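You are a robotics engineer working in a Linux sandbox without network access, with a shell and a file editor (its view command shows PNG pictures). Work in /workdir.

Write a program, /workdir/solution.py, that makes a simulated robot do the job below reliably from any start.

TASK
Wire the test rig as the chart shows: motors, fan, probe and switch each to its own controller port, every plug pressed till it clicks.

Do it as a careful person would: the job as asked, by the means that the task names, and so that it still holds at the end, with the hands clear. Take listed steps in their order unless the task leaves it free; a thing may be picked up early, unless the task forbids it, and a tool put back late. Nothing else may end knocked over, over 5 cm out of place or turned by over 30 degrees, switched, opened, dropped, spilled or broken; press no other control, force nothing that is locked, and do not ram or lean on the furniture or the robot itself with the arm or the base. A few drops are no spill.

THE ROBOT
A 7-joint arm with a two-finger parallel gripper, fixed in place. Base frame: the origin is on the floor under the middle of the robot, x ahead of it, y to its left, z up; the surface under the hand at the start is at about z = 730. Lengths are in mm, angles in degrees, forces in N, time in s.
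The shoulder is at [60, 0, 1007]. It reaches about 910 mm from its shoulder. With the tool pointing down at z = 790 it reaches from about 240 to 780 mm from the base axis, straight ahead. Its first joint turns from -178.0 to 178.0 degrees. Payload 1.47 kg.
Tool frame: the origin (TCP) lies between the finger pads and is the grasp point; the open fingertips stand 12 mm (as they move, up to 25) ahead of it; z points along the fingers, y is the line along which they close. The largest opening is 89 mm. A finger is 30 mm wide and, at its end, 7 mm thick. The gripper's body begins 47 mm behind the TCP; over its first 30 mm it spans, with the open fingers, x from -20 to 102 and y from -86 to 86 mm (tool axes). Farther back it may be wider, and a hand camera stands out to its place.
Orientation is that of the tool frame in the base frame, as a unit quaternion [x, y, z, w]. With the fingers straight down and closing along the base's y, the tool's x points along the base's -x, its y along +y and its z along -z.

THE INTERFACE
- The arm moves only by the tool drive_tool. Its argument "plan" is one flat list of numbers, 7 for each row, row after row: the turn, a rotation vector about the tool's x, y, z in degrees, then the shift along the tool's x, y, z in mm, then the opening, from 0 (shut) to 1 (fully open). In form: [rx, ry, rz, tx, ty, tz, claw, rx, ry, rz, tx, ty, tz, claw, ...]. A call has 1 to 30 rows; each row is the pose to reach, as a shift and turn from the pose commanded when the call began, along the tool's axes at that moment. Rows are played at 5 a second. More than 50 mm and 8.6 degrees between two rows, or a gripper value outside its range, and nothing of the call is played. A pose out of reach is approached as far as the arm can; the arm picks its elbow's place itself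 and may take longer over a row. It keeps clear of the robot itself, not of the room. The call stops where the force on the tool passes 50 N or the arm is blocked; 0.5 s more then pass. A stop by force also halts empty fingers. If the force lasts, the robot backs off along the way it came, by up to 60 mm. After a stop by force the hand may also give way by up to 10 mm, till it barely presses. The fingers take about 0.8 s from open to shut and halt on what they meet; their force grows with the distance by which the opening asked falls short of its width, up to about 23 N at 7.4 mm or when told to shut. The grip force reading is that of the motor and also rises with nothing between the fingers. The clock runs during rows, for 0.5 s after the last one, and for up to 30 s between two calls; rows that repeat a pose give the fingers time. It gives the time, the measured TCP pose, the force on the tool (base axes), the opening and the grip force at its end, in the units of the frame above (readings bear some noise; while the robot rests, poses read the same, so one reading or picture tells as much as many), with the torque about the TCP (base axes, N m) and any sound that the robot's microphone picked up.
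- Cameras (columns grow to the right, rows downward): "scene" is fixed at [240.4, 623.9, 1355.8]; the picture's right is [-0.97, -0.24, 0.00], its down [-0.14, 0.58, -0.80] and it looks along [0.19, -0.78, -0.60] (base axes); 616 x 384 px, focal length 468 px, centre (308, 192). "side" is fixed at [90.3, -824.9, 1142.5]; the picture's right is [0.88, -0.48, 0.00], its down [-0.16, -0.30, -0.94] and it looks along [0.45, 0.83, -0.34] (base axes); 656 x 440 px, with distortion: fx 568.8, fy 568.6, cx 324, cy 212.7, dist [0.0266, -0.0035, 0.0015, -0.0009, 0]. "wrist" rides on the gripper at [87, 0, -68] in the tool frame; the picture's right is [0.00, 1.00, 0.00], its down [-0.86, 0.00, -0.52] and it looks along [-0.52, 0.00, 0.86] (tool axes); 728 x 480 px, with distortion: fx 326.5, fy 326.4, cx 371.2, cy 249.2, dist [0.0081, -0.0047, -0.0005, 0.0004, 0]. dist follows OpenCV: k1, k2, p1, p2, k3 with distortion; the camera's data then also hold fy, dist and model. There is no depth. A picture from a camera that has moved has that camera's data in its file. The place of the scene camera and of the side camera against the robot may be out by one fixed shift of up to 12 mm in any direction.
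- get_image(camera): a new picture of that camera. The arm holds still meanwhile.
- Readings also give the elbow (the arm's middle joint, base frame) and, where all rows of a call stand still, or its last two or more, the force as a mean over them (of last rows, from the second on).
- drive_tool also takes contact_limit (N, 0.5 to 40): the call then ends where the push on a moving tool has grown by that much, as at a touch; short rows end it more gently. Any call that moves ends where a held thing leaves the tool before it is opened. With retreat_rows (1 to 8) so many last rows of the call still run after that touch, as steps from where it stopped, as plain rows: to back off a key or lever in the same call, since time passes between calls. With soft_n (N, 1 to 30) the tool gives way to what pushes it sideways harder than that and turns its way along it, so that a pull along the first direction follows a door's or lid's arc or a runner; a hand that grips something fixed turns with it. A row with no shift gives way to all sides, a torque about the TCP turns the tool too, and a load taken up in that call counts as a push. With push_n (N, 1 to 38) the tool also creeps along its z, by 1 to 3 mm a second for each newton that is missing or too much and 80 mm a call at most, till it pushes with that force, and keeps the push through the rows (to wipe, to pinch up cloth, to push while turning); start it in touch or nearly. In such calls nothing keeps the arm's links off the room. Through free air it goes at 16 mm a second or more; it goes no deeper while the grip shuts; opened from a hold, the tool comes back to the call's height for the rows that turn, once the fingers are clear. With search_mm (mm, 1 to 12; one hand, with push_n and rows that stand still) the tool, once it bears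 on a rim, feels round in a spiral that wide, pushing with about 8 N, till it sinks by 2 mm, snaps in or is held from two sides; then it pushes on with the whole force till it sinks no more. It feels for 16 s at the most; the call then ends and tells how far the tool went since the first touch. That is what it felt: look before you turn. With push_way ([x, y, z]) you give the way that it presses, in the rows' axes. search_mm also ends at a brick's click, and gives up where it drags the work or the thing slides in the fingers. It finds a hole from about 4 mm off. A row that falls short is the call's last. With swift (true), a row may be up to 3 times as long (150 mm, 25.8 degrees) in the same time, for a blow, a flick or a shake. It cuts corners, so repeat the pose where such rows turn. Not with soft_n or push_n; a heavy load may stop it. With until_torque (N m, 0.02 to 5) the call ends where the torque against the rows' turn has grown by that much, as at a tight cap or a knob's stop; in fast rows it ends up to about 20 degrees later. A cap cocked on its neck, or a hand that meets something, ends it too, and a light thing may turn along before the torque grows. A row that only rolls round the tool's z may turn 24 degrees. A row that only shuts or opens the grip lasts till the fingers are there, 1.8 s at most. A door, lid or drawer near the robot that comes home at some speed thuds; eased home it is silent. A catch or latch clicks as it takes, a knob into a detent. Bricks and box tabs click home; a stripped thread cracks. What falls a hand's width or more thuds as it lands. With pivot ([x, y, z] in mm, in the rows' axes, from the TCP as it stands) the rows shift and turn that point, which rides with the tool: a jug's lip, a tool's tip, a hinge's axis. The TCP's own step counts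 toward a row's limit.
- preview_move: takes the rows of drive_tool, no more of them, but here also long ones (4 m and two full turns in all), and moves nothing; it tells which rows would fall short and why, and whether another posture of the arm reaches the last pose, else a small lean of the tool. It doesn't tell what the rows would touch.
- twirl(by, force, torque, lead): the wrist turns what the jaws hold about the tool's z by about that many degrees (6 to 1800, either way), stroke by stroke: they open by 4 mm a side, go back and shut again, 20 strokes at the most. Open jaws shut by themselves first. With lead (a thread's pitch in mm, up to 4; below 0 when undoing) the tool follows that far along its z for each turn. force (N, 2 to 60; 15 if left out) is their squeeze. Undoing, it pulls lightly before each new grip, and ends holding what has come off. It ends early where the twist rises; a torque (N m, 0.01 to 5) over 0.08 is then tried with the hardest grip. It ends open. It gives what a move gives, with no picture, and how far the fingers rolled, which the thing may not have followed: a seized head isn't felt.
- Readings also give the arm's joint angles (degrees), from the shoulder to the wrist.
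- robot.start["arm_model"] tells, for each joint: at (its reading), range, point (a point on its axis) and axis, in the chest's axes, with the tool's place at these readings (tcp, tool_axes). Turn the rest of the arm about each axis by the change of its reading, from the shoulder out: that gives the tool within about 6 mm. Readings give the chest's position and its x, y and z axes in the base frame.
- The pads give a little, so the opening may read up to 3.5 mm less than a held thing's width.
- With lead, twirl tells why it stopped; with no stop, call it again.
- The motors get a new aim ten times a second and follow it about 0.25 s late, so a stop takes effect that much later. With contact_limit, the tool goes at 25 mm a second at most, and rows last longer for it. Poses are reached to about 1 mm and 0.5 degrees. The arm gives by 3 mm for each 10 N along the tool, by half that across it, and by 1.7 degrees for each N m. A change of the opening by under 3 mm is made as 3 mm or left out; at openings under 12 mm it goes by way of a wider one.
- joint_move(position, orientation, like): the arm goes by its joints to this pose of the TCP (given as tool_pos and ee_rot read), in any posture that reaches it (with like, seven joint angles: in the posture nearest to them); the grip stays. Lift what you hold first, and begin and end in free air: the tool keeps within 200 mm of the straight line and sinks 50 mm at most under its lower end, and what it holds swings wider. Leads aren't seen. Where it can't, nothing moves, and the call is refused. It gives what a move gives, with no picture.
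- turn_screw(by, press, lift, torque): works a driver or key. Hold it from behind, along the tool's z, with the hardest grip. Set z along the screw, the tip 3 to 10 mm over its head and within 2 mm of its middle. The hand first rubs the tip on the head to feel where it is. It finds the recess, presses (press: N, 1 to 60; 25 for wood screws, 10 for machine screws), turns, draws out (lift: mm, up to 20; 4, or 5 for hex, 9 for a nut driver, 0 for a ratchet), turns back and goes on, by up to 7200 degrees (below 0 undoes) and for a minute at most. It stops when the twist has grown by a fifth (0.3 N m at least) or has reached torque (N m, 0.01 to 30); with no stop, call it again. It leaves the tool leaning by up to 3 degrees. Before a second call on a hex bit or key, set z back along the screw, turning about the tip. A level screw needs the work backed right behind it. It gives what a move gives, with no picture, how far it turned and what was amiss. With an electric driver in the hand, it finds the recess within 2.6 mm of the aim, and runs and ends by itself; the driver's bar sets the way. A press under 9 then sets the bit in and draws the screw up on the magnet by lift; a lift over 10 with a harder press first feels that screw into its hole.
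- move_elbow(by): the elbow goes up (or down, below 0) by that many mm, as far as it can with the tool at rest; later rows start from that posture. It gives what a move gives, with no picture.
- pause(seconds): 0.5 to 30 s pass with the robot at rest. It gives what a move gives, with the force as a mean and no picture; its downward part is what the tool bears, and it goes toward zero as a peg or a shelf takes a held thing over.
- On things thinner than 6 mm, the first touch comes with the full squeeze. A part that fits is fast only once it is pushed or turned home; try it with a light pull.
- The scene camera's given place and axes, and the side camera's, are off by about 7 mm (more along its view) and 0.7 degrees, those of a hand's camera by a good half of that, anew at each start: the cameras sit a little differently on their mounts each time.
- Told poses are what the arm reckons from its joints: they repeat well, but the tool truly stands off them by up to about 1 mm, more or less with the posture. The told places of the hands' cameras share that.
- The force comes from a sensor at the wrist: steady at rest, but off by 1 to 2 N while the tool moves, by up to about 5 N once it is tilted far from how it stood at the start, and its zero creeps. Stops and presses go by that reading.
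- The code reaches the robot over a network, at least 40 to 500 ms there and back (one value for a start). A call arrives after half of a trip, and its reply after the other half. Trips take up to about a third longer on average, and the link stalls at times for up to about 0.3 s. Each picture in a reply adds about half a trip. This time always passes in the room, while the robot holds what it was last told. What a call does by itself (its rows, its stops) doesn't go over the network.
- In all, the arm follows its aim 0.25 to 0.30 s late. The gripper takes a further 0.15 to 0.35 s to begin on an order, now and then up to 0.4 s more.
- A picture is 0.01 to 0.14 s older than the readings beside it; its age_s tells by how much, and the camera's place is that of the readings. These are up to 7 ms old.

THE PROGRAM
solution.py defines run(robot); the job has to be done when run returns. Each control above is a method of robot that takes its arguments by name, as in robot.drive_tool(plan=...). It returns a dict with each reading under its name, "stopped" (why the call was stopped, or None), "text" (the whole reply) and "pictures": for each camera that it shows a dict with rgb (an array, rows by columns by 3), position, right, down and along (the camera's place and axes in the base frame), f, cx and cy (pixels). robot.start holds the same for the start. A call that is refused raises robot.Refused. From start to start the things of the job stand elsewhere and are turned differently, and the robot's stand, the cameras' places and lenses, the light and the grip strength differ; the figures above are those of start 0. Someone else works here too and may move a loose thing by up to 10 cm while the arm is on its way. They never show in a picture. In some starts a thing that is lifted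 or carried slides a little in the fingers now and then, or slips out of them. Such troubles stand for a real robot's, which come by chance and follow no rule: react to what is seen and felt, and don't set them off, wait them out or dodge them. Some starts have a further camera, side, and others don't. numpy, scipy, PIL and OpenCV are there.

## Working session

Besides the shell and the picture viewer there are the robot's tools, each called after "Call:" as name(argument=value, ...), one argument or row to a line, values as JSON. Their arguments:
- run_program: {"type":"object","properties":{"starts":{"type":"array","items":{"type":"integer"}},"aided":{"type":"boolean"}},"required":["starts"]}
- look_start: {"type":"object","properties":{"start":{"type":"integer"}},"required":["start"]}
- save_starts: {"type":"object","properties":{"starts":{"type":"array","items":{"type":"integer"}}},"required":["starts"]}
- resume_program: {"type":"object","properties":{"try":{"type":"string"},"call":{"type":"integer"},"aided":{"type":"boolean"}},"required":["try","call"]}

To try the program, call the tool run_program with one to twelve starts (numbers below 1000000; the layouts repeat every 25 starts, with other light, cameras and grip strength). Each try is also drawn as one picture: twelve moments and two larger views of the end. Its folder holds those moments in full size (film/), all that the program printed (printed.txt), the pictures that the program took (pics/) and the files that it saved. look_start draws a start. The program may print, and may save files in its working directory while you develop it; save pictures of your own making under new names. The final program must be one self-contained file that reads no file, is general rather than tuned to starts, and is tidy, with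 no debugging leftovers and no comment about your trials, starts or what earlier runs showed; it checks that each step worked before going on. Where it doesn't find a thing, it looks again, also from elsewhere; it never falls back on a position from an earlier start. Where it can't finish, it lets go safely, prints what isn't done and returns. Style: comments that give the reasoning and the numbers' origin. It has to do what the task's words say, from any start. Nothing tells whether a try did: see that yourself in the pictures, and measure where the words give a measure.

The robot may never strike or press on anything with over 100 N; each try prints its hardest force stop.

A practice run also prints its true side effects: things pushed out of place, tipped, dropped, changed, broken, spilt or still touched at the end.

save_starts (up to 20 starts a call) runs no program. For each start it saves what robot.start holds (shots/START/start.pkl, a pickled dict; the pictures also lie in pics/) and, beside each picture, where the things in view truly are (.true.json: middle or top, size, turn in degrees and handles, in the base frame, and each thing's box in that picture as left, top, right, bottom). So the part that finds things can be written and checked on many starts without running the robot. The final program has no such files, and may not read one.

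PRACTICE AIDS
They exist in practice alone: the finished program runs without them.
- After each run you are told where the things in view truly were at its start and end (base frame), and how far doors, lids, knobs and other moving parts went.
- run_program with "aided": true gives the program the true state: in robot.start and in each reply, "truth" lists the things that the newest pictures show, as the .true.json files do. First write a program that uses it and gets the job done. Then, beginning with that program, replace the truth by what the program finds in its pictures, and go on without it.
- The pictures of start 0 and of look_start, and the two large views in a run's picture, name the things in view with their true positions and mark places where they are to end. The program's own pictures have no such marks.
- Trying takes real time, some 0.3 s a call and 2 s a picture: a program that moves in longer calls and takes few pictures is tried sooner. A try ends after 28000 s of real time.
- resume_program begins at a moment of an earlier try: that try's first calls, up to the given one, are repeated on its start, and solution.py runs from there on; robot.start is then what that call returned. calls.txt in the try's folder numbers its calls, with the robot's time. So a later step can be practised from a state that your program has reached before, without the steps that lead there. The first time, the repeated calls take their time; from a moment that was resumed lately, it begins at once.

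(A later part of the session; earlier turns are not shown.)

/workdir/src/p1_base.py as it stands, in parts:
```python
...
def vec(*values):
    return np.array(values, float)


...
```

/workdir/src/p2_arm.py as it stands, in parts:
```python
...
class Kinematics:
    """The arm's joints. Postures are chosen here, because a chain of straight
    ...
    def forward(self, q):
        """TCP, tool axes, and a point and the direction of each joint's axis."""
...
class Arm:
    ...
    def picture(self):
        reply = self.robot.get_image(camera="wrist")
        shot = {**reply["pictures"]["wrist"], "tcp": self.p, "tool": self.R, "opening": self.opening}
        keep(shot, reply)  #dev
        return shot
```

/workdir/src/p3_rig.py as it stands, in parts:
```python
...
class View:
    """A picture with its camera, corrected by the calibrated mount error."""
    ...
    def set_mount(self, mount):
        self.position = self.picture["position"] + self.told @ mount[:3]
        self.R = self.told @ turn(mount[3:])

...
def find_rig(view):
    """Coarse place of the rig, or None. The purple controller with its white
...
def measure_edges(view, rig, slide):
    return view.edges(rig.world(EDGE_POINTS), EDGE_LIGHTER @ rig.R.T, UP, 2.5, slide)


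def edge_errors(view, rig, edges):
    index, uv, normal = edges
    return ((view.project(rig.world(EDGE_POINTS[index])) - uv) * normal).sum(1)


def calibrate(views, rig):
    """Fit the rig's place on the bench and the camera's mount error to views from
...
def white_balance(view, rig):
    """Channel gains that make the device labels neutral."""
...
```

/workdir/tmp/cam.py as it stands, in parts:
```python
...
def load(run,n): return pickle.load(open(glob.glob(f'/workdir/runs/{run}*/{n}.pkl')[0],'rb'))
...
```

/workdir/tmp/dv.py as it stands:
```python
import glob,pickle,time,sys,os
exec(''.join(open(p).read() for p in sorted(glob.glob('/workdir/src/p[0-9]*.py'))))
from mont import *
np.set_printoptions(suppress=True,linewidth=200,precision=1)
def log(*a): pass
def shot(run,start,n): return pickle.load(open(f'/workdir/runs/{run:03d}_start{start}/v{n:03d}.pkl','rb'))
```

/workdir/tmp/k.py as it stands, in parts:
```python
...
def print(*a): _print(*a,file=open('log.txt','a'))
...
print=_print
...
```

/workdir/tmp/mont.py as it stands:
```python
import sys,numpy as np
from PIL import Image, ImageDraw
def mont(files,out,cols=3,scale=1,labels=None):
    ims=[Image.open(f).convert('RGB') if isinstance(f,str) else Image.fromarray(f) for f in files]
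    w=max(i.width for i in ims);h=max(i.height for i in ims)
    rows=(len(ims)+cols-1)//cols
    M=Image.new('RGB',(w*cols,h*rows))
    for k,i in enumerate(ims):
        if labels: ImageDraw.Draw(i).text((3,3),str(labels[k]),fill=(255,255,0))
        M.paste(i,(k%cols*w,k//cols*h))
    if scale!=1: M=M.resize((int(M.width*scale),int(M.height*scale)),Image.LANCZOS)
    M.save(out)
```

```bash
cd /workdir && for s in 2 4 8 11; do echo == $s; grep -E '^(rig|LAY|PICK|SEATED|TROUBLE|refused|  grip)' runs/015_start$s/log.txt | cut -c1-170; done
```

```text
== 2
rig [599.3  84.6 730. ] 0.022395422301893578 [-5.3  1.4  1.9 -0.   0.3  0. ] 0.24949106003674348
refused [-48.7 -49.4  68.  130.7  46.7  66.   -3. ] it found no way there; nothing moved
refused [-48.7 -49.4  68.  130.7  46.7  66.   -3. ] it found no way there; nothing moved
refused [-54.1 -50.7  71.8 126.1  49.1  62.   -2.9] it found no way there; nothing moved
TROUBLE the arm refused a move (it found no way there; nothing moved)
refused [-48.7 -49.4  68.  130.7  46.7  66.   -3. ] it found no way there; nothing moved
refused [-48.7 -49.4  68.  130.7  46.7  66.   -3. ] it found no way there; nothing moved
refused [-54.1 -50.6  71.8 126.1  49.1  62.   -3.1] it found no way there; nothing moved
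TROUBLE the arm refused a move (it found no way there; nothing moved)
refused [-40.9 -50.3  66.7 132.1  45.4  66.4   3.4] it found no way there; nothing moved
refused [-52.7 -53.4  74.2 122.7  50.3  59.2   2.6] it found no way there; nothing moved
refused [-58.7 -55.   77.9 118.   52.8  55.7   2.1] it found no way there; nothing moved
TROUBLE the arm refused a move (it found no way there; nothing moved)
refused [-40.9 -50.3  66.7 132.1  45.4  66.4   3.4] it found no way there; nothing moved
refused [-52.5 -53.5  74.1 122.9  50.4  59.    2.5] it found no way there; nothing moved
refused [-58.4 -55.1  77.9 118.3  52.8  55.4   2.1] it found no way there; nothing moved
TROUBLE the arm refused a move (it found no way there; nothing moved)
refused [-50.2 -50.8  64.2 134.5  47.5  66.5  -9.9] it found no way there; nothing moved
refused [-50.2 -50.8  64.2 134.5  47.5  66.5  -9.9] it found no way there; nothing moved
refused [-54.3 -48.1  69.1 130.5  46.6  59.7  -7.6] it found no way there; nothing moved
TROUBLE the arm refused a move (it found no way there; nothing moved)
refused [-50.2 -50.8  64.2 134.5  47.5  66.5  -9.9] it found no way there; nothing moved
refused [-50.2 -50.8  64.2 134.5  47.5  66.5  -9.9] it found no way there; nothing moved
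refused [-54.2 -48.3  69.  130.6  46.9  59.8  -7.8] it found no way there; nothing moved
TROUBLE the arm refused a move (it found no way there; nothing moved)
refused [-55.9 -45.   76.3 122.6  44.7  64.1   1.7] it found no way there; nothing moved
refused [-55.9 -45.   76.3 122.6  44.7  64.1   1.7] it found no way there; nothing moved
refused [-55.9 -45.   76.3 122.6  44.7  64.1   1.7] it found no way there; nothing moved
TROUBLE the arm refused a move (it found no way there; nothing moved)
refused [-55.9 -45.   76.3 122.6  44.7  64.1   1.7] it found no way there; nothing moved
refused [-55.9 -45.   76.3 122.6  44.7  64.1   1.7] it found no way there; nothing moved
refused [-55.9 -45.   76.3 122.6  44.7  64.1   1.7] it found no way there; nothing moved
TROUBLE the arm refused a move (it found no way there; nothing moved)
== 4
rig [548.4  35.  730. ] 0.30483131148744536 [ 1.1 -0.9  1.1 -0.3 -0.1 -0.2] 0.17875680439461952
refused [-56.9 -54.3  73.4 126.9  56.5  48.8  -8.2] it found no way there; nothing moved
refused [-56.9 -54.3  73.4 126.9  56.5  48.8  -8.2] it found no way there; nothing moved
refused [-56.9 -54.3  73.4 126.9  56.5  48.8  -8.2] it found no way there; nothing moved
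TROUBLE the arm refused a move (it found no way there; nothing moved)
refused [-55.1 -49.8  73.8 127.5  51.7  45.2  -5.4] it found no way there; nothing moved
refused [-55.1 -49.8  73.8 127.5  51.7  45.2  -5.4] it found no way there; nothing moved
refused [-55.1 -49.8  73.8 127.5  51.7  45.2  -5.4] it found no way there; nothing moved
TROUBLE the arm refused a move (it found no way there; nothing moved)
refused [-45.8 -48.6  40.3 139.5  36.7  64.8 -23.1] it found no way there; nothing moved
refused [-50.8 -44.4  51.9 134.3  42.   53.3 -19.9] it found no way there; nothing moved
refused [-50.8 -44.4  51.9 134.3  42.   53.3 -19.9] it found no way there; nothing moved
TROUBLE the arm refused a move (it found no way there; nothing moved)
refused [-47.4 -49.6  41.1 139.3  38.   65.7 -24.2] it found no way there; nothing moved
refused [-50.9 -46.5  49.7 135.5  42.   57.1 -21.7] it found no way there; nothing moved
refused [-52.6 -45.   53.9 133.5  44.   52.8 -20.4] it found no way there; nothing moved
TROUBLE the arm refused a move (it found no way there; nothing moved)
refused [-55.9 -50.2  70.3 131.2  55.   45.5 -13. ] it found no way there; nothing moved
refused [-55.9 -50.2  70.3 131.2  55.   45.5 -13. ] it found no way there; nothing moved
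refused [-55.9 -50.2  70.3 131.2  55.   45.5 -13. ] it found no way there; nothing moved
TROUBLE the arm refused a move (it found no way there; nothing moved)
refused [-55.9 -50.2  70.3 131.2  55.   45.5 -13. ] it found no way there; nothing moved
refused [-55.9 -50.2  70.3 131.2  55.   45.5 -13. ] it found no way there; nothing moved
refused [-55.9 -50.2  70.3 131.2  55.   45.5 -13. ] it found no way there; nothing moved
TROUBLE the arm refused a move (it found no way there; nothing moved)
refused [-43.2 -52.1  63.  135.8  46.7  67.   -4.4] it found no way there; nothing moved
refused [-53.7 -53.   71.4 127.   51.2  58.1  -4.4] it found no way there; nothing moved
refused [-59.  -53.4  75.6 122.7  53.5  53.6  -4.3] it found no way there; nothing moved
TROUBLE the arm refused a move (it found no way there; nothing moved)
refused [-43.2 -52.1  63.  135.8  46.7  67.   -4.4] it found no way there; nothing moved
refused [-53.7 -53.   71.4 127.   51.3  58.1  -4.4] it found no way there; nothing moved
refused [-59.  -53.4  75.6 122.7  53.7  53.7  -4.3] it found no way there; nothing moved
TROUBLE the arm refused a move (it found no way there; nothing moved)
== 8
rig [497.8 -64.2 730. ] 0.20966745179753998 [-0.3 -2.  -1.4 -0.1 -0.1  0.2] 0.36884800869721307
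refused [-46.6 -58.1  58.3 143.5  57.9  50.4 -20.6] it found no way there; nothing moved
refused [-46.6 -58.1  58.3 143.5  57.9  50.4 -20.6] it found no way there; nothing moved
refused [-44.6 -45.7  42.9 139.7  51.4  47.9 -31.2] it found no way there; nothing moved
TROUBLE the arm refused a move (it found no way there; nothing moved)
refused [-46.6 -58.1  58.3 143.5  57.9  50.4 -20.6] it found no way there; nothing moved
refused [-46.6 -58.1  58.3 143.5  57.9  50.4 -20.6] it found no way there; nothing moved
refused [-46.1 -45.4  44.8 140.   51.1  47.2 -30.8] it found no way there; nothing moved
TROUBLE the arm refused a move (it found no way there; nothing moved)
refused [-49.8 -52.3  26.8 146.1  32.7  68.2 -38.2] it found no way there; nothing moved
refused [-47.6 -42.5  29.  141.3  38.5  56.2 -39.7] it found no way there; nothing moved
refused [-47.6 -42.5  29.  141.3  38.5  56.2 -39.7] it found no way there; nothing moved
TROUBLE the arm refused a move (it found no way there; nothing moved)
refused [-47.9 -51.6  25.6 146.3  31.4  67.4 -37. ] it found no way there; nothing moved
refused [-45.6 -44.2  26.8 142.8  35.4  58.2 -38. ] it found no way there; nothing moved
refused [-44.5 -40.5  27.3 141.   37.4  53.5 -38.5] it found no way there; nothing moved
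TROUBLE the arm refused a move (it found no way there; nothing moved)
refused [-51.3 -58.9  55.8 145.3  60.9  52.4 -29.3] it found no way there; nothing moved
refused [-51.3 -58.9  55.8 145.3  60.9  52.4 -29.3] it found no way there; nothing moved
refused [-49.7 -44.4  41.9 139.5  53.3  49.6 -38.3] it found no way there; nothing moved
TROUBLE the arm refused a move (it found no way there; nothing moved)
refused [-51.3 -58.9  55.8 145.3  60.9  52.4 -29.3] it found no way there; nothing moved
refused [-51.3 -58.9  55.8 145.3  60.9  52.4 -29.3] it found no way there; nothing moved
refused [-48.8 -45.   40.6 139.5  54.1  50.  -38.9] it found no way there; nothing moved
TROUBLE the arm refused a move (it found no way there; nothing moved)
refused [-50.7 -53.3  64.9 136.7  56.2  47.2 -15.5] it found no way there; nothing moved
refused [-50.7 -53.3  64.9 136.7  56.2  47.2 -15.5] it found no way there; nothing moved
refused [-49.2 -41.8  51.2 135.   49.6  44.3 -25.6] it found no way there; nothing moved
TROUBLE the arm refused a move (it found no way there; nothing moved)
refused [-50.7 -53.3  64.9 136.7  56.2  47.2 -15.5] it found no way there; nothing moved
refused [-50.7 -53.3  64.9 136.7  56.2  47.2 -15.5] it found no way there; nothing moved
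refused [-49.6 -41.9  51.6 134.9  49.6  44.5 -25.7] it found no way there; nothing moved
TROUBLE the arm refused a move (it found no way there; nothing moved)
== 11
rig [497.4  35.  730. ] -0.3455315222965394 [ 1.1  0.1  5.1 -0.   0.1  0.3] 0.28820692003271453
PICK <blue [ 419.3 -192.4  734.7] yaw -91 up [0.01, 0.01, 1.0] s 0.71> (0, -80, 40)
  grip early -0.9 behind 12.5 <blue [ 420.3 -192.1  734.9] yaw -90 up [-0.0, -0.0, 1.0] s 0.36>
  grip early -0.8 behind 12.4 <blue [ 420.9 -191.9  735. ] yaw -90 up [-0.0, -0.0, 1.0] s 0.36>
  grip early -0.7 behind 12.6 <blue [ 420.9 -192.   735.1] yaw -90 up [-0.0, -0.0, 1.0] s 0.36>
TROUBLE got no good grip on the blue plug
TROUBLE found no way to lay the blue plug out
LAY <blue [417.1 228.  742.1] yaw 89 up [-0.03, 0.08, 1.0] s 0.95> -> <blue [332.1 278.7 735. ] yaw 113 up [0.0, 0.0, 1.0] s 0.00> [-170.  250.    5.] 0
TROUBLE the fingers missed the blue plug
refused [-33.1 -47.7  23.  123.2  21.5  83.1 -13.1] it found no way there; nothing moved
refused [-33.1 -47.7  23.  123.2  21.5  83.1 -13.1] it found no way there; nothing moved
refused [-33.1 -47.7  23.  123.2  21.5  83.1 -13.1] it found no way there; nothing moved
TROUBLE the arm refused a move (it found no way there; nothing moved)
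refused [-40.1 -43.7  26.5 142.9  27.   61.  -26.7] it found no way there; nothing moved
refused [-40.1 -43.7  26.5 142.9  27.   61.  -26.7] it found no way there; nothing moved
refused [-41.  -39.8  31.8 137.7  22.7  66.2 -24.5] it found no way there; nothing moved
TROUBLE the arm refused a move (it found no way there; nothing moved)
refused [-42.4 -44.5  28.2 142.7  28.7  61.8 -28.2] it found no way there; nothing moved
refused [-42.3 -40.2  32.6 137.6  23.6  66.7 -25.2] it found no way there; nothing moved
refused [-42.2 -38.   34.9 135.   21.   69.1 -23.7] it found no way there; nothing moved
TROUBLE the arm refused a move (it found no way there; nothing moved)
refused [-39.8 -43.   38.1 138.6  30.9  60.5 -16.8] it found no way there; nothing moved
refused [-41.  -39.4  37.6 135.5  24.6  66.  -19.5] it found no way there; nothing moved
refused [-41.  -39.4  37.6 135.5  24.6  66.  -19.5] it found no way there; nothing moved
TROUBLE the arm refused a move (it found no way there; nothing moved)
refused [-37.7 -41.9  36.7 138.8  29.2  59.7 -15.5] it found no way there; nothing moved
refused [-38.3 -39.1  36.1 136.3  24.4  64.1 -17.3] it found no way there; nothing moved
refused [-38.6 -37.7  35.8 135.1  22.1  66.2 -18.3] it found no way there; nothing moved
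TROUBLE the arm refused a move (it found no way there; nothing moved)
```

```bash
cd /workdir && grep -B9 -A6 -m1 refused runs/015_start4/log.txt | cut -c1-150; sed -n 1,22p runs/015_start4/calls.txt | tr '\n' ';'; echo; grep -A42 -m1 '^PICK' runs/015_start11/log.txt | cut -c1-170;  grep -A14 -m1 '^LAY' runs/015_start11/log.txt | cut -c1-170
```

```text
PIC 5
rig [548.4  35.  730. ] 0.30483131148744536 [ 1.1 -0.9  1.1 -0.3 -0.1 -0.2] 0.17875680439461952
travel 1 0
   t26 [ 468.3   14.  1042.5] F [-0.1  0.3 -0.1] op 0.0 q [-66 -51  49 134  47  70 -35]  
PIC 6
travel 1 27
   t29 [ 524.1 -195.5 1011.5] F [-0.1  0.1  0.7] op 0.0 q [-79 -18  48 131  47  41 -60]  
PIC 7
travel 1 22
refused [-56.9 -54.3  73.4 126.9  56.5  48.8  -8.2] it found no way there; nothing moved
   t32 [ 567.9   26.  1048.8] F [0.2 0.4 0.1] op 0.0 q [-68 -36  61 129  51  44 -34]  
refused [-56.9 -54.3  73.4 126.9  56.5  48.8  -8.2] it found no way there; nothing moved
   t34 [ 554.2  135.8 1039.8] F [-0.2  0.   0.2] op 0.0 q [-60 -43  67 129  51  44 -20]  
refused [-56.9 -54.3  73.4 126.9  56.5  48.8  -8.2] it found no way there; nothing moved
TROUBLE the arm refused a move (it found no way there; nothing moved)
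   t37 [ 554.3  135.9 1039.9] F [0.  0.  0.2] op 30.0 q [-60 -43  67 129  51  44 -20]  
1 2.5 s drive_tool;2 6.2 s joint_move;3 6.5 s get_image;4 9.8 s joint_move;5 10.1 s get_image;6 13.5 s joint_move;7 13.7 s get_image;8 18.5 s joint_move;9 18.7 s get_image;10 21.7 s joint_move;11 21.9 s get_image;12 26.3 s joint_move;13 26.6 s get_image;14 28.7 s joint_move;15 29.0 s get_image;16 32.0 s joint_move;17 33.7 s joint_move;18 37.0 s drive_tool;19 38.0 s drive_tool;20 40.2 s drive_tool;21 42.0 s joint_move;22 42.3 s get_image;
PICK <blue [ 419.3 -192.4  734.7] yaw -91 up [0.01, 0.01, 1.0] s 0.71> (0, -80, 40)
   t42 [ 329.5 -144.   968.2] F [ 0.4 -0.7 -0.1] op 30.0 q [ 33 -70 -49 151 -47  78  12]  
travel 1 -36
   t46 [ 420.  -171.   864.7] F [ 1.5  0.4 -0.6] op 30.0 q [ 86  51 -82 149 -28  34 120]  
   t48 [ 419.3 -171.9  771.9] F [ 1.6  0.6 -0.5] op 30.0 q [ 74  61 -64 145 -23  26 129]  
PIC 11
  refind <blue [ 419.9 -192.   735.1] yaw -90 up [-0.02, 0.0, 1.0] s 0.92> [-0.4  0.6 -0. ]
   t49 [ 419.4 -172.1  761.9] F [ 1.4  0.6 -0.4] op 30.0 q [ 73  62 -63 145 -23  24 129]  
   t51 [ 420.2 -170.2  753.7] F [1.4 0.5 0.1] op 30.0 q [ 73  64 -61 144 -22  24 130]  stopped in row 8: the force on the tool changed by
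   t52 [ 420.2 -170.2  753.7] F [1.3 0.5 0.1] op 30.0 q [ 73  64 -61 144 -22  24 130]  
   t54 [ 420.2 -170.7  753.8] F [ 1.4  0.5 -0.4] op 13.9 q [ 73  64 -61 144 -22  25 130]  
PIC 12
   band 0.3 2.22
  grip early -0.9 behind 12.5 <blue [ 420.3 -192.1  734.9] yaw -90 up [-0.0, -0.0, 1.0] s 0.36>
   t56 [ 420.2 -170.7  753.8] F [ 1.5  0.4 -0.6] op 30.0 q [ 73  64 -61 144 -22  25 130]  
   t57 [ 419.3 -171.4  762.3] F [ 1.3  0.3 -0.4] op 30.0 q [ 74  62 -63 144 -22  25 130]  
   t57 [ 421.2 -170.8  761.1] F [ 1.5  0.6 -0.6] op 30.0 q [ 73  62 -63 144 -22  25 129]  
   t60 [ 420.8 -171.   753.8] F [1.2 0.7 0.3] op 30.0 q [ 72  64 -61 144 -22  25 130]  stopped in row 8: the force on the tool changed by
   t60 [ 420.8 -171.   753.8] F [1.4 0.6 0.1] op 30.0 q [ 73  64 -61 144 -22  25 130]  
   t62 [ 420.9 -170.7  754.7] F [ 1.3  0.5 -0.4] op 13.9 q [ 73  64 -61 144 -22  25 130]  
PIC 13
   band 0.1 2.07
  grip early -0.8 behind 12.4 <blue [ 420.9 -191.9  735. ] yaw -90 up [-0.0, -0.0, 1.0] s 0.36>
   t64 [ 420.9 -170.7  754.7] F [ 1.6  0.4 -0.4] op 30.0 q [ 73  64 -61 144 -22  25 130]  
   t65 [ 420.1 -171.2  762. ] F [ 1.4  0.4 -0.3] op 30.0 q [ 74  63 -63 144 -22  25 129]  
   t66 [ 421.4 -172.1  762.3] F [ 1.6  0.3 -0.6] op 30.0 q [ 73  63 -63 144 -22  25 129]  
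   t68 [ 420.8 -170.8  753.9] F [ 1.4  0.3 -0.1] op 30.0 q [ 73  64 -61 144 -21  25 130]  stopped in row 8: the force on the tool changed by
   t69 [ 420.9 -170.7  754. ] F [ 1.8  0.4 -0.3] op 30.0 q [ 72  63 -61 144 -21  25 130]  
   t71 [ 420.8 -170.7  754.1] F [ 1.5  0.4 -0.1] op 13.9 q [ 72  63 -61 144 -21  25 130]  
PIC 14
   band 0.3 2.2
  grip early -0.7 behind 12.6 <blue [ 420.9 -192.   735.1] yaw -90 up [-0.0, -0.0, 1.0] s 0.36>
   t73 [ 420.8 -170.7  754.1] F [ 1.6  0.3 -0.6] op 30.0 q [ 72  63 -61 144 -21  25 130]  
   t73 [ 421.1 -170.5  762.5] F [ 1.2  0.3 -0.1] op 30.0 q [ 73  62 -63 144 -22  25 129]  
TROUBLE got no good grip on the blue plug
   t76 [ 420.4 -170.5  869.9] F [ 1.6  0.3 -0.3] op 30.0 q [ 88  52 -83 149 -25  33 117]  
   t78 [ 420.5 -170.5  869.8] F [ 1.6  0.2 -0.4] op 0.0 q [ 88  52 -83 149 -25  33 117]  
travel 2 -66
   t80 [538.9 -11.  965.1] F [0.1 0.1 0.6] op 0.0 q [ 60   0 -53 120 -25  60  71]  
   t81 [ 416.6   15.3 1042.6] F [ 0.7 -0.8  0.6] op 0.0 q [ 34 -44 -24 144 -24  60  23]  
PIC 15
travel 1 33
   t83 [ 470.9 -195.3 1011.3] F [ 1.1 -0.8  0.2] op 0.0 q [ 42 -53 -63 139 -51  46   8]  
LAY <blue [417.1 228.  742.1] yaw 89 up [-0.03, 0.08, 1.0] s 0.95> -> <blue [332.1 278.7 735. ] yaw 113 up [0.0, 0.0, 1.0] s 0.00> [-170.  250.    5.] 0
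   t134 [ 296.2 -113.1  967.6] F [ 0.3 -0.6  0.3] op 30.0 q [ 28 -76 -41 158 -43  82  14]  
travel 3 -52
   t135 [ 296.8 -112.3 1097.7] F [ 0.5 -0.4  0. ] op 30.0 q [ 29 -65 -28 137 -29  93  10]  
   t139 [ 417.6  228.5 1006.5] F [-0.8 -0.9  0.3] op 30.0 q [-65  36 113 119 -33  79 -28]  
   t140 [418.1 228.  876.2] F [-0.4 -0.5  0.5] op 30.0 q [-57  30  94 132 -37  56 -29]  
   t142 [417.3 228.6 795.8] F [-0.5  0.   0.6] op 30.0 q [-41  32  73 135 -46  44 -24]  
PIC 25
  refind <blue [418.8 233.8 741.2] yaw 86 up [0.07, 0.08, 0.99] s 0.64> [ 5.8 -1.9  0.2]
   t143 [418.8 234.1 779.5] F [ 0.  -0.5  0.5] op 30.0 q [-36  33  68 134 -48  43 -19]  
   t145 [418.6 233.6 765.1] F [-0.1 -0.3  0.5] op 30.0 q [-33  34  64 134 -50  41 -17]  
   t147 [418.4 233.6 765.1] F [-0.1 -0.3  0.4] op 0.0 q [-33  34  64 135 -51  41 -17]  
TROUBLE the fingers missed the blue plug
   t149 [418.4 233.6 765.1] F [-0.2 -0.3  0.3] op 30.0 q [-33  34  64 135 -51  41 -17]  
   t151 [418.9 233.1 870.1] F [ 0.  -0.5  0.1] op 30.0 q [-55  28  92 132 -36  54 -26]  
```

```bash
cd /workdir/tmp && grep -E '^  plug|^rig|PIC' ../runs/015_start11/log.txt | sed -n 1,62p | cut -c1-130 | grep -vE 'PIC (1|2|3|4)$' | tr '\n' ' ' | sed 's/  plug/\n/g' | head -40; cat >> dv.py <<'EOF'
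def calib(run,s):
    V=[View(shot(run,s,k)) for k in range(1,6)]; rig,m,e=calibrate(V,calibrate(V[:1],find_rig(V[0]))[0]); return rig,m,white_balance(V[0],rig)
EOF
python -c "
from dv import *
mont([shot(15,11,n)['rgb'] for n in (2,3,4,5,6,7,8,9,10,11,12,25)],'a.png',3,scale=.72)"
```

```text
PIC 5 rig [497.4  35.  730. ] -0.3455315222965394 [ 1.1  0.1  5.1 -0.   0.1  0.3] 0.28820692003271453 PIC 6 PIC 7 PIC 8 PIC 9 PIC 10 
 <red [ 355.1 -275.9  734.5] yaw -89 up [-0.02, -0.01, 1.0] s 0.72> [-140.4 -311.8    4.5] 2 
 <black [287.  276.9 735.5] yaw 96 up [-0.02, 0.03, 1.0] s 0.96> [-211.9  240.6    5.5] 2 
 <yellow [ 388.7 -220.4  736.9] yaw -66 up [0.06, 0.02, 1.0] s 0.73> [-107.2 -256.     6.9] 2 
 <blue [419.3 229.7 734.2] yaw 89 up [-0.04, 0.02, 1.0] s 0.95> [-79.3 194.2   4.2] 2 
 <black [468.9 299.  733.7] yaw 168 up [0.11, -0.0, 0.99] s 0.86> [-30.1 263.8   3.7] 2 
 <black [ 599.7 -211.9  733.2] yaw 174 up [-0.01, 0.0, 1.0] s 1.00> [ 103.8 -246.3    3.2] 1 
 <black [ 323.7 -144.1  734.3] yaw -84 up [-0.03, -0.03, 1.0] s 0.79> [-172.7 -180.1    4.3] 2 
 <black [ 602.  -168.6  734.8] yaw 172 up [0.16, 0.05, 0.99] s 0.71> [ 105.9 -203.     4.8] 2 
 <black [458.4 256.2 734.1] yaw 168 up [0.1, -0.03, 0.99] s 0.85> [-40.3 221.    4.1] 2 
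 <yellow [304.5 188.9 736.3] yaw 91 up [-0.04, 0.03, 1.0] s 0.74> [-193.9  152.7    6.3] 3 
 <red [342.6 145.9 733.4] yaw 94 up [-0.03, 0.01, 1.0] s 0.70> [-155.5  109.9    3.4] 3 
 <blue [ 419.3 -192.4  734.7] yaw -91 up [0.01, 0.01, 1.0] s 0.71> [ -76.7 -227.9    4.7] 2 PICK <blue [ 419.3 -192.4  734.7] yaw -91 up [0.01, 0.01, 1.0] s 0.71> (0, -80, 40) PIC 11 PIC 12 PIC 13 PIC 14 PIC 15 PIC 16 PIC 17 PIC 18 PIC 19 
 <red [ 354.9 -275.7  734.8] yaw -89 up [-0.01, -0.02, 1.0] s 0.78> [-140.6 -311.6    4.8] 2 
 <black [ 602.7 -169.   734.2] yaw 172 up [0.09, 0.08, 0.99] s 0.73> [ 106.5 -203.3    4.2] 2 
 <black [ 598.  -212.4  735. ] yaw 172 up [0.06, 0.08, 1.0] s 0.73> [ 102.1 -246.9    5. ] 2 
 <black [ 324.7 -142.8  737.4] yaw -83 up [-0.03, -0.03, 1.0] s 0.73> [-171.6 -178.9    7.4] 2 
 <yellow [ 388.3 -220.7  736. ] yaw -66 up [0.02, -0.01, 1.0] s 0.78> [-107.5 -256.4    6. ] 2 
 <yellow [304.6 188.1 738.2] yaw 90 up [-0.06, 0.01, 1.0] s 0.73> [-193.7  151.9    8.2] 2 
 <black [470.  302.3 730.2] yaw 167 up [0.03, -0.04, 1.0] s 0.74> [-29.  267.1   0.2] 2 
 <black [287.7 275.3 738.2] yaw 96 up [-0.03, -0.04, 1.0] s 0.74> [-211.2  239.     8.2] 2 
 <black [458.7 256.7 730.7] yaw 168 up [0.07, -0.1, 0.99] s 0.77> [-40.1 221.4   0.7] 2 
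 <red [343.  145.3 737.2] yaw 95 up [-0.05, 0.02, 1.0] s 0.74> [-155.1  109.3    7.2] 2 
 <blue [ 420.1 -192.5  735. ] yaw -90 up [0.03, 0.02, 1.0] s 0.82> [ -76. -228.    5.] 2 
 <blue [418.7 228.1 738. ] yaw 89 up [-0.02, 0.01, 1.0] s 0.90> [-79.9 192.6   8. ] 1 PIC 20 PIC 21 PIC 22 PIC 23 PIC 24 
 <black [ 595.8 -210.8  745.1] yaw 174 up [-0.01, -0.0, 1.0] s 1.00> [  99.8 -245.2   15.1] 1 
 <yellow [ 388.  -221.3  734.3] yaw -67 up [0.0, -0.02, 1.0] s 0.78> [-107.8 -257.     4.3] 2 
 <black [ 325.5 -145.7  734.2] yaw -80 up [0.27, -0.04, 0.96] s 0.86> [-170.8 -181.7    4.2] 2 
 <black [470.1 299.  735. ] yaw 166 up [0.0, -0.02, 1.0] s 1.00> [-28.9 263.8   5. ] 1 
 <blue [417.1 228.  742.1] yaw 89 up [-0.03, 0.08, 1.0] s 0.95> [-81.4 192.5  12.1] 1 
 <red [ 354.7 -275.2  734. ] yaw -89 up [-0.11, -0.04, 0.99] s 0.76> [-140.8 -311.1    4. ] 2 
 <red [342.4 144.9 734.5] yaw 94 up [-0.04, -0.02, 1.0] s 0.74> [-155.7  109.     4.5] 2 
 <black [459.8 257.4 733. ] yaw 166 up [0.0, -0.02, 1.0] s 1.00> [-39.  222.1   3. ] 1 
 <black [289.3 275.3 739.4] yaw 95 up [-0.02, 0.0, 1.0] s 0.72> [-209.6  239.     9.4] 2 
 <yellow [304.8 191.  731.9] yaw 92 up [-0.03, 0.03, 1.0] s 0.76> [-193.6  154.8    1.9] 2 
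 <blue [ 419.8 -193.   734.7] yaw -91 up [0.12, 0.03, 0.99] s 0.82> [ -76.3 -228.5    4.7] 2 
 <black [ 603.5 -168.6  735.7] yaw 174 up [-0.08, -0.0, 1.0] s 1.00> [ 107.3 -202.9    5.7] 1 
```

View /workdir/tmp/a.png

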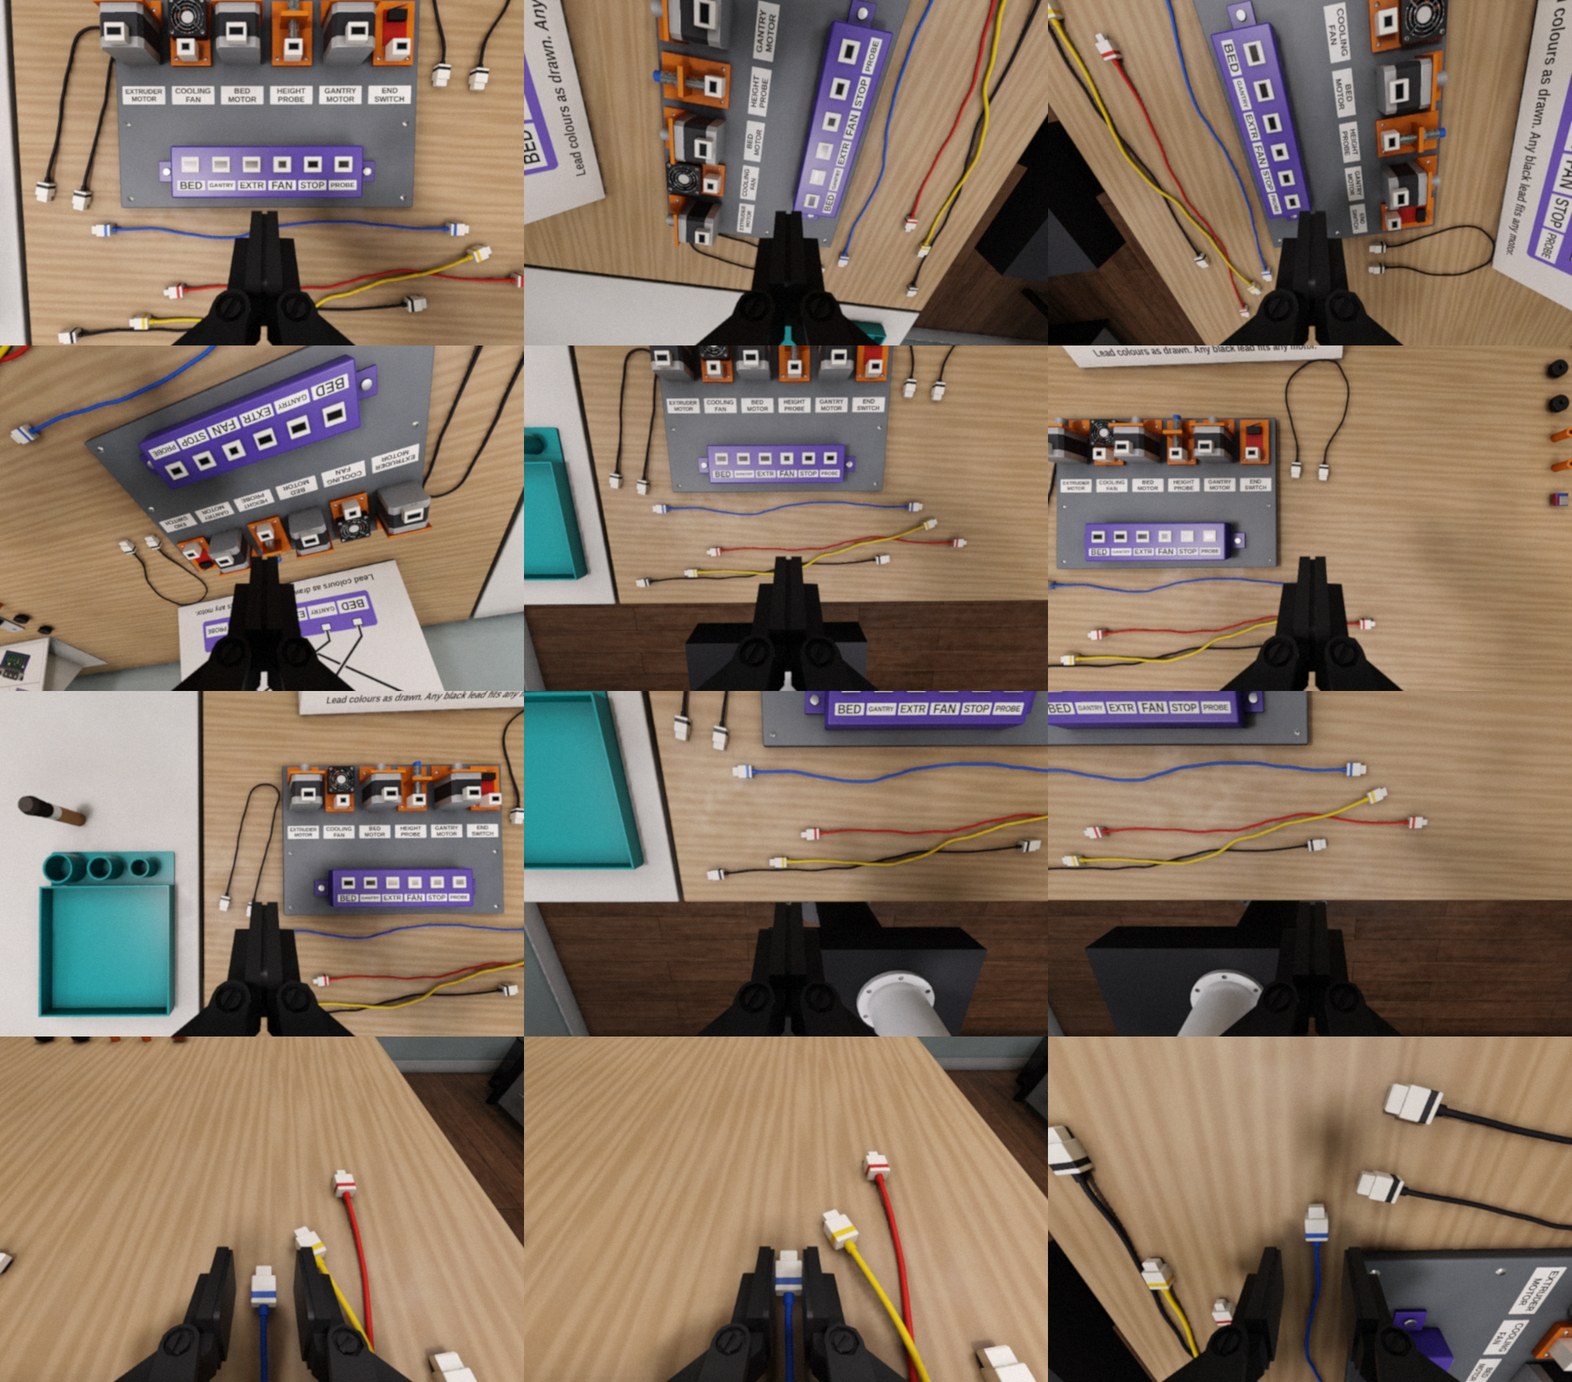

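```bash
cd /workdir/tmp && cat > t5.py <<'EOF'
from dv import *
import re
np.set_printoptions(precision=2)
for run,s,N in ((15,11,[1,2,3,4,5,6,7,8,15,16,17,20,21,22]),(14,11,range(1,7))):
    V=[View(shot(run,s,k)) for k in range(1,6)]; rig,m,e=calibrate(V,calibrate(V[:1],find_rig(V[0]))[0]); print(rig.origin,rig.yaw,m,e)
    L=open(f'../runs/0{run}_start{s}/log.txt').read().split('\n')
    for k in N:
        v=View(shot(run,s,k),m); x=np.zeros(6)
        for slide in (5,0):
            v.set_mount(m+x); f=measure_edges(v,rig,slide)
            def err(x): v.set_mount(m+x); return np.r_[edge_errors(v,rig,f),x/vec(.5,.5,.5,1,1,1)]
            x=least_squares(err,x,loss='cauchy',f_scale=.4).x
        print(k,x,len(f[0]),'%.2f'%np.median(abs(err(x))),v.picture['age_s'],L[L.index(f'PIC {k}')-1].split('q')[-1])
EOF
python t5.py
```

```text
[497.42  35.02 730.  ] -0.3455315222965394 [ 1.13  0.09  5.08 -0.02  0.14  0.26] 0.28820692003271453
1 [ 0.12  0.03  0.35  0.03 -0.03 -0.  ] 681 0.26 0.045  [  0 -22   0 133   0  50   0]  
2 [ 0.33  0.07  0.08  0.02 -0.01  0.06] 683 0.21 0.051  [ 65 -50 -59 156 -72  46  57]  
3 [ 0.05 -0.06  0.17 -0.02 -0.05 -0.02] 541 0.18 0.046  [ 14   3  -6 118  -6  59  91]  
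4 [ 0.01  0.    0.02 -0.02 -0.04 -0.02] 561 0.23 0.05  [100 -36 -87 117 -35  67 -52]  
5 [ 0.66 -0.66 -0.13 -0.12 -0.05 -0.06] 682 0.28 0.05  [  97  -48  -74  128  -57   71 -112]  
6 [ 0.06  0.    0.13  0.04 -0.08  0.01] 692 0.26 0.053  [  2 -39   1 145  -1  56   4]  
7 [ 0.33  1.23  0.13 -0.06  0.   -0.01] 657 0.29 0.043  [ 42 -53 -62 139 -51  46   8]  
8 [ 0.12 -0.78  0.65  0.12  0.03  0.02] 696 0.31 0.037  [ 56 -18 -19 136 -39  40  62]  
15 [ 0.13  0.05  0.15 -0.   -0.08  0.04] 693 0.27 0.048  [ 34 -44 -24 144 -24  60  23]  
16 [ 0.18  1.6   0.14 -0.   -0.   -0.  ] 658 0.28 0.047  [ 42 -53 -63 139 -51  46   8]  
17 [ 0.09 -0.88  0.7   0.1   0.05 -0.01] 696 0.31 0.055  [ 56 -18 -19 136 -39  41  62]  
20 [ 0.04 -0.02  0.14  0.04 -0.01  0.01] 617 0.29 0.044  [ 47 -52 -26 146 -32  68  36]  
21 [ 0.07  1.2   0.55 -0.04 -0.04  0.02] 695 0.28 0.03  [ 37 -61 -56 147 -53  50  12]  
22 [-0.   -1.86  0.9   0.05  0.03  0.02] 696 0.32 0.035  [ 54 -18 -11 136 -38  43  67]  
[497.35  34.65 730.  ] 0.036649602208496855 [ 1.15  0.24  5.09  0.03  0.2  -0.11] 0.24313340712889758
1 [ 0.09 -0.04  0.46  0.03 -0.01 -0.  ] 680 0.27 0.029  [  1 -30   0 138   0  53   2]  
2 [-0.06 -0.02  0.04 -0.   -0.01  0.02] 565 0.21 0.047  [-46   3  47 119   3  58 -80]  
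3 [-0.35 -0.51 -0.11 -0.12  0.07  0.05] 678 0.23 0.031  [ -58    6   65  117   -7   60 -140]  
4 [ 0.03 -0.37  0.11 -0.06  0.01 -0.04] 549 0.19 0.043  [-94 -40  87 115  37  70  59]  
5 [ 0.17  0.02  0.3   0.01 -0.04 -0.  ] 658 0.27 0.031  [-20 -13  -4 128   9  48 -29]  
6 [ 0.64  0.05  0.16  0.03 -0.08 -0.02] 695 0.29 0.026  [-10 -13  36 125  -2  48  28]  
```

```bash
cd /workdir/tmp && cat > t6.py <<'EOF'
from dv import *
import re
for s in (2,4,8,11):
    K=Kinematics(pickle.load(open(f'../shots/{s}/start.pkl','rb')))
    seen=set();last=None
    for l in open(f'../runs/015_start{s}/log.txt'):
        if ' q [' in l: last=vec(*l.split(' q [')[1].split(']')[0].split())
        if l.startswith('refused'):
            q=vec(*l.split('[')[1].split(']')[0].split()); key=tuple((q/12).round())
            if key in seen: continue
            seen.add(key);p,R,P,A=K.forward(q)
            if len(seen)<5: print(s,q,'tcp',p,'elbow',P[3],'wrist',P[5],'from',K.forward(last)[0])
EOF
python t6.py
```

```text
2 [-48.7 -49.4  68.  130.7  46.7  66.   -3. ] tcp [432.1 225.1 967.9] elbow [ -41.7  189.6 1212.6] wrist [ 306.7  228.8 1193.7] from [ 572.9  283.6 1008.3]
2 [-54.1 -50.7  71.8 126.1  49.1  62.   -2.9] tcp [469.8 240.4 983. ] elbow [ -26.4  204.5 1205.2] wrist [ 322.2  245.2 1195. ] from [507.9 258.5 996.2]
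2 [-40.9 -50.3  66.7 132.1  45.4  66.4   3.4] tcp [399.1 254.9 967.5] elbow [ -68.7  175.3 1210.1] wrist [ 273.9  250.5 1193.3] from [ 543.5  315.2 1009.7]
2 [-52.7 -53.4  74.2 122.7  50.3  59.2   2.6] tcp [472.1 287.7 995.9] elbow [ -37.1  210.9 1193.1] wrist [ 306.3  284.3 1193.9] from [ 543.5  315.2 1009.7]
4 [-56.9 -54.3  73.4 126.9  56.5  48.8  -8.2] tcp [ 521.6  235.1 1011.1] elbow [ -23.   219.3 1190.2] wrist [ 327.2  244.7 1180.8] from [ 524.6 -200.2 1013.5]
4 [-55.1 -49.8  73.8 127.5  51.7  45.2  -5.4] tcp [ 521.9  234.4 1011.1] elbow [ -21.2  204.5 1207.3] wrist [ 327.1  240.6 1180.5] from [ 525.6 -199.4 1014.6]
4 [-45.8 -48.6  40.3 139.5  36.7  64.8 -23.1] tcp [ 435.5   45.3 1042.3] elbow [ -50.3  162.1 1230.8] wrist [ 289.    74.3 1252.9] from [ 551.7  141.8 1051.2]
4 [-50.8 -44.4  51.9 134.3  42.   53.3 -19.9] tcp [ 499.2   86.4 1049.1] elbow [ -22.8  166.9 1239. ] wrist [ 324.3  114.  1237. ] from [ 551.7  141.8 1051.2]
8 [-46.6 -58.1  58.3 143.5  57.9  50.4 -20.6] tcp [ 471.5  135.6 1011. ] elbow [ -68.6  200.9 1185.3] wrist [ 280.4  161.6 1182.8] from [ 471.2 -297.5 1008.1]
8 [-44.6 -45.7  42.9 139.7  51.4  47.9 -31.2] tcp [ 498.3   70.1 1075.4] elbow [ -45.2  153.9 1239.1] wrist [ 298.8   83.3 1238.9] from [ 518.   -38.8 1095.1]
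8 [-49.8 -52.3  26.8 146.1  32.7  68.2 -38.2] tcp [ 384.9  -53.6 1042.2] elbow [ -53.2  170.6 1223.2] wrist [ 248.    -7.1 1256.2] from [ 517.2  -39.  1079.6]
8 [-47.6 -42.5  29.  141.3  38.5  56.2 -39.7] tcp [ 454.8  -46.5 1063. ] elbow [ -32.   138.5 1254. ] wrist [ 285.6  -11.5 1255. ] from [ 517.2  -39.  1079.6]
11 [-33.1 -47.7  23.  123.2  21.5  83.1 -13.1] tcp [ 384.1   46.7 1172.2] elbow [ -83.2  117.8 1240.1] wrist [ 233.9   64.7 1381.5] from [416.  233.8 997.6]
11 [-40.1 -43.7  26.5 142.9  27.   61.  -26.7] tcp [ 420.2  -29.8 1042.5] elbow [ -53.8  126.4 1251.4] wrist [ 275.9    5.6 1253.6] from [ 423.1   50.6 1044.6]
11 [-41.  -39.8  31.8 137.7  22.7  66.2 -24.5] tcp [ 422.7   -6.3 1037.7] elbow [ -37.6  121.4 1260.8] wrist [ 301.    28.3 1262.8] from [ 426.4   14.1 1040.1]
11 [-42.4 -44.5  28.2 142.7  28.7  61.8 -28.2] tcp [ 420.4  -29.  1042.6] elbow [ -50.6  134.6 1248.5] wrist [ 276.9    8.  1254. ] from [ 422.4   15.  1038.3]
```

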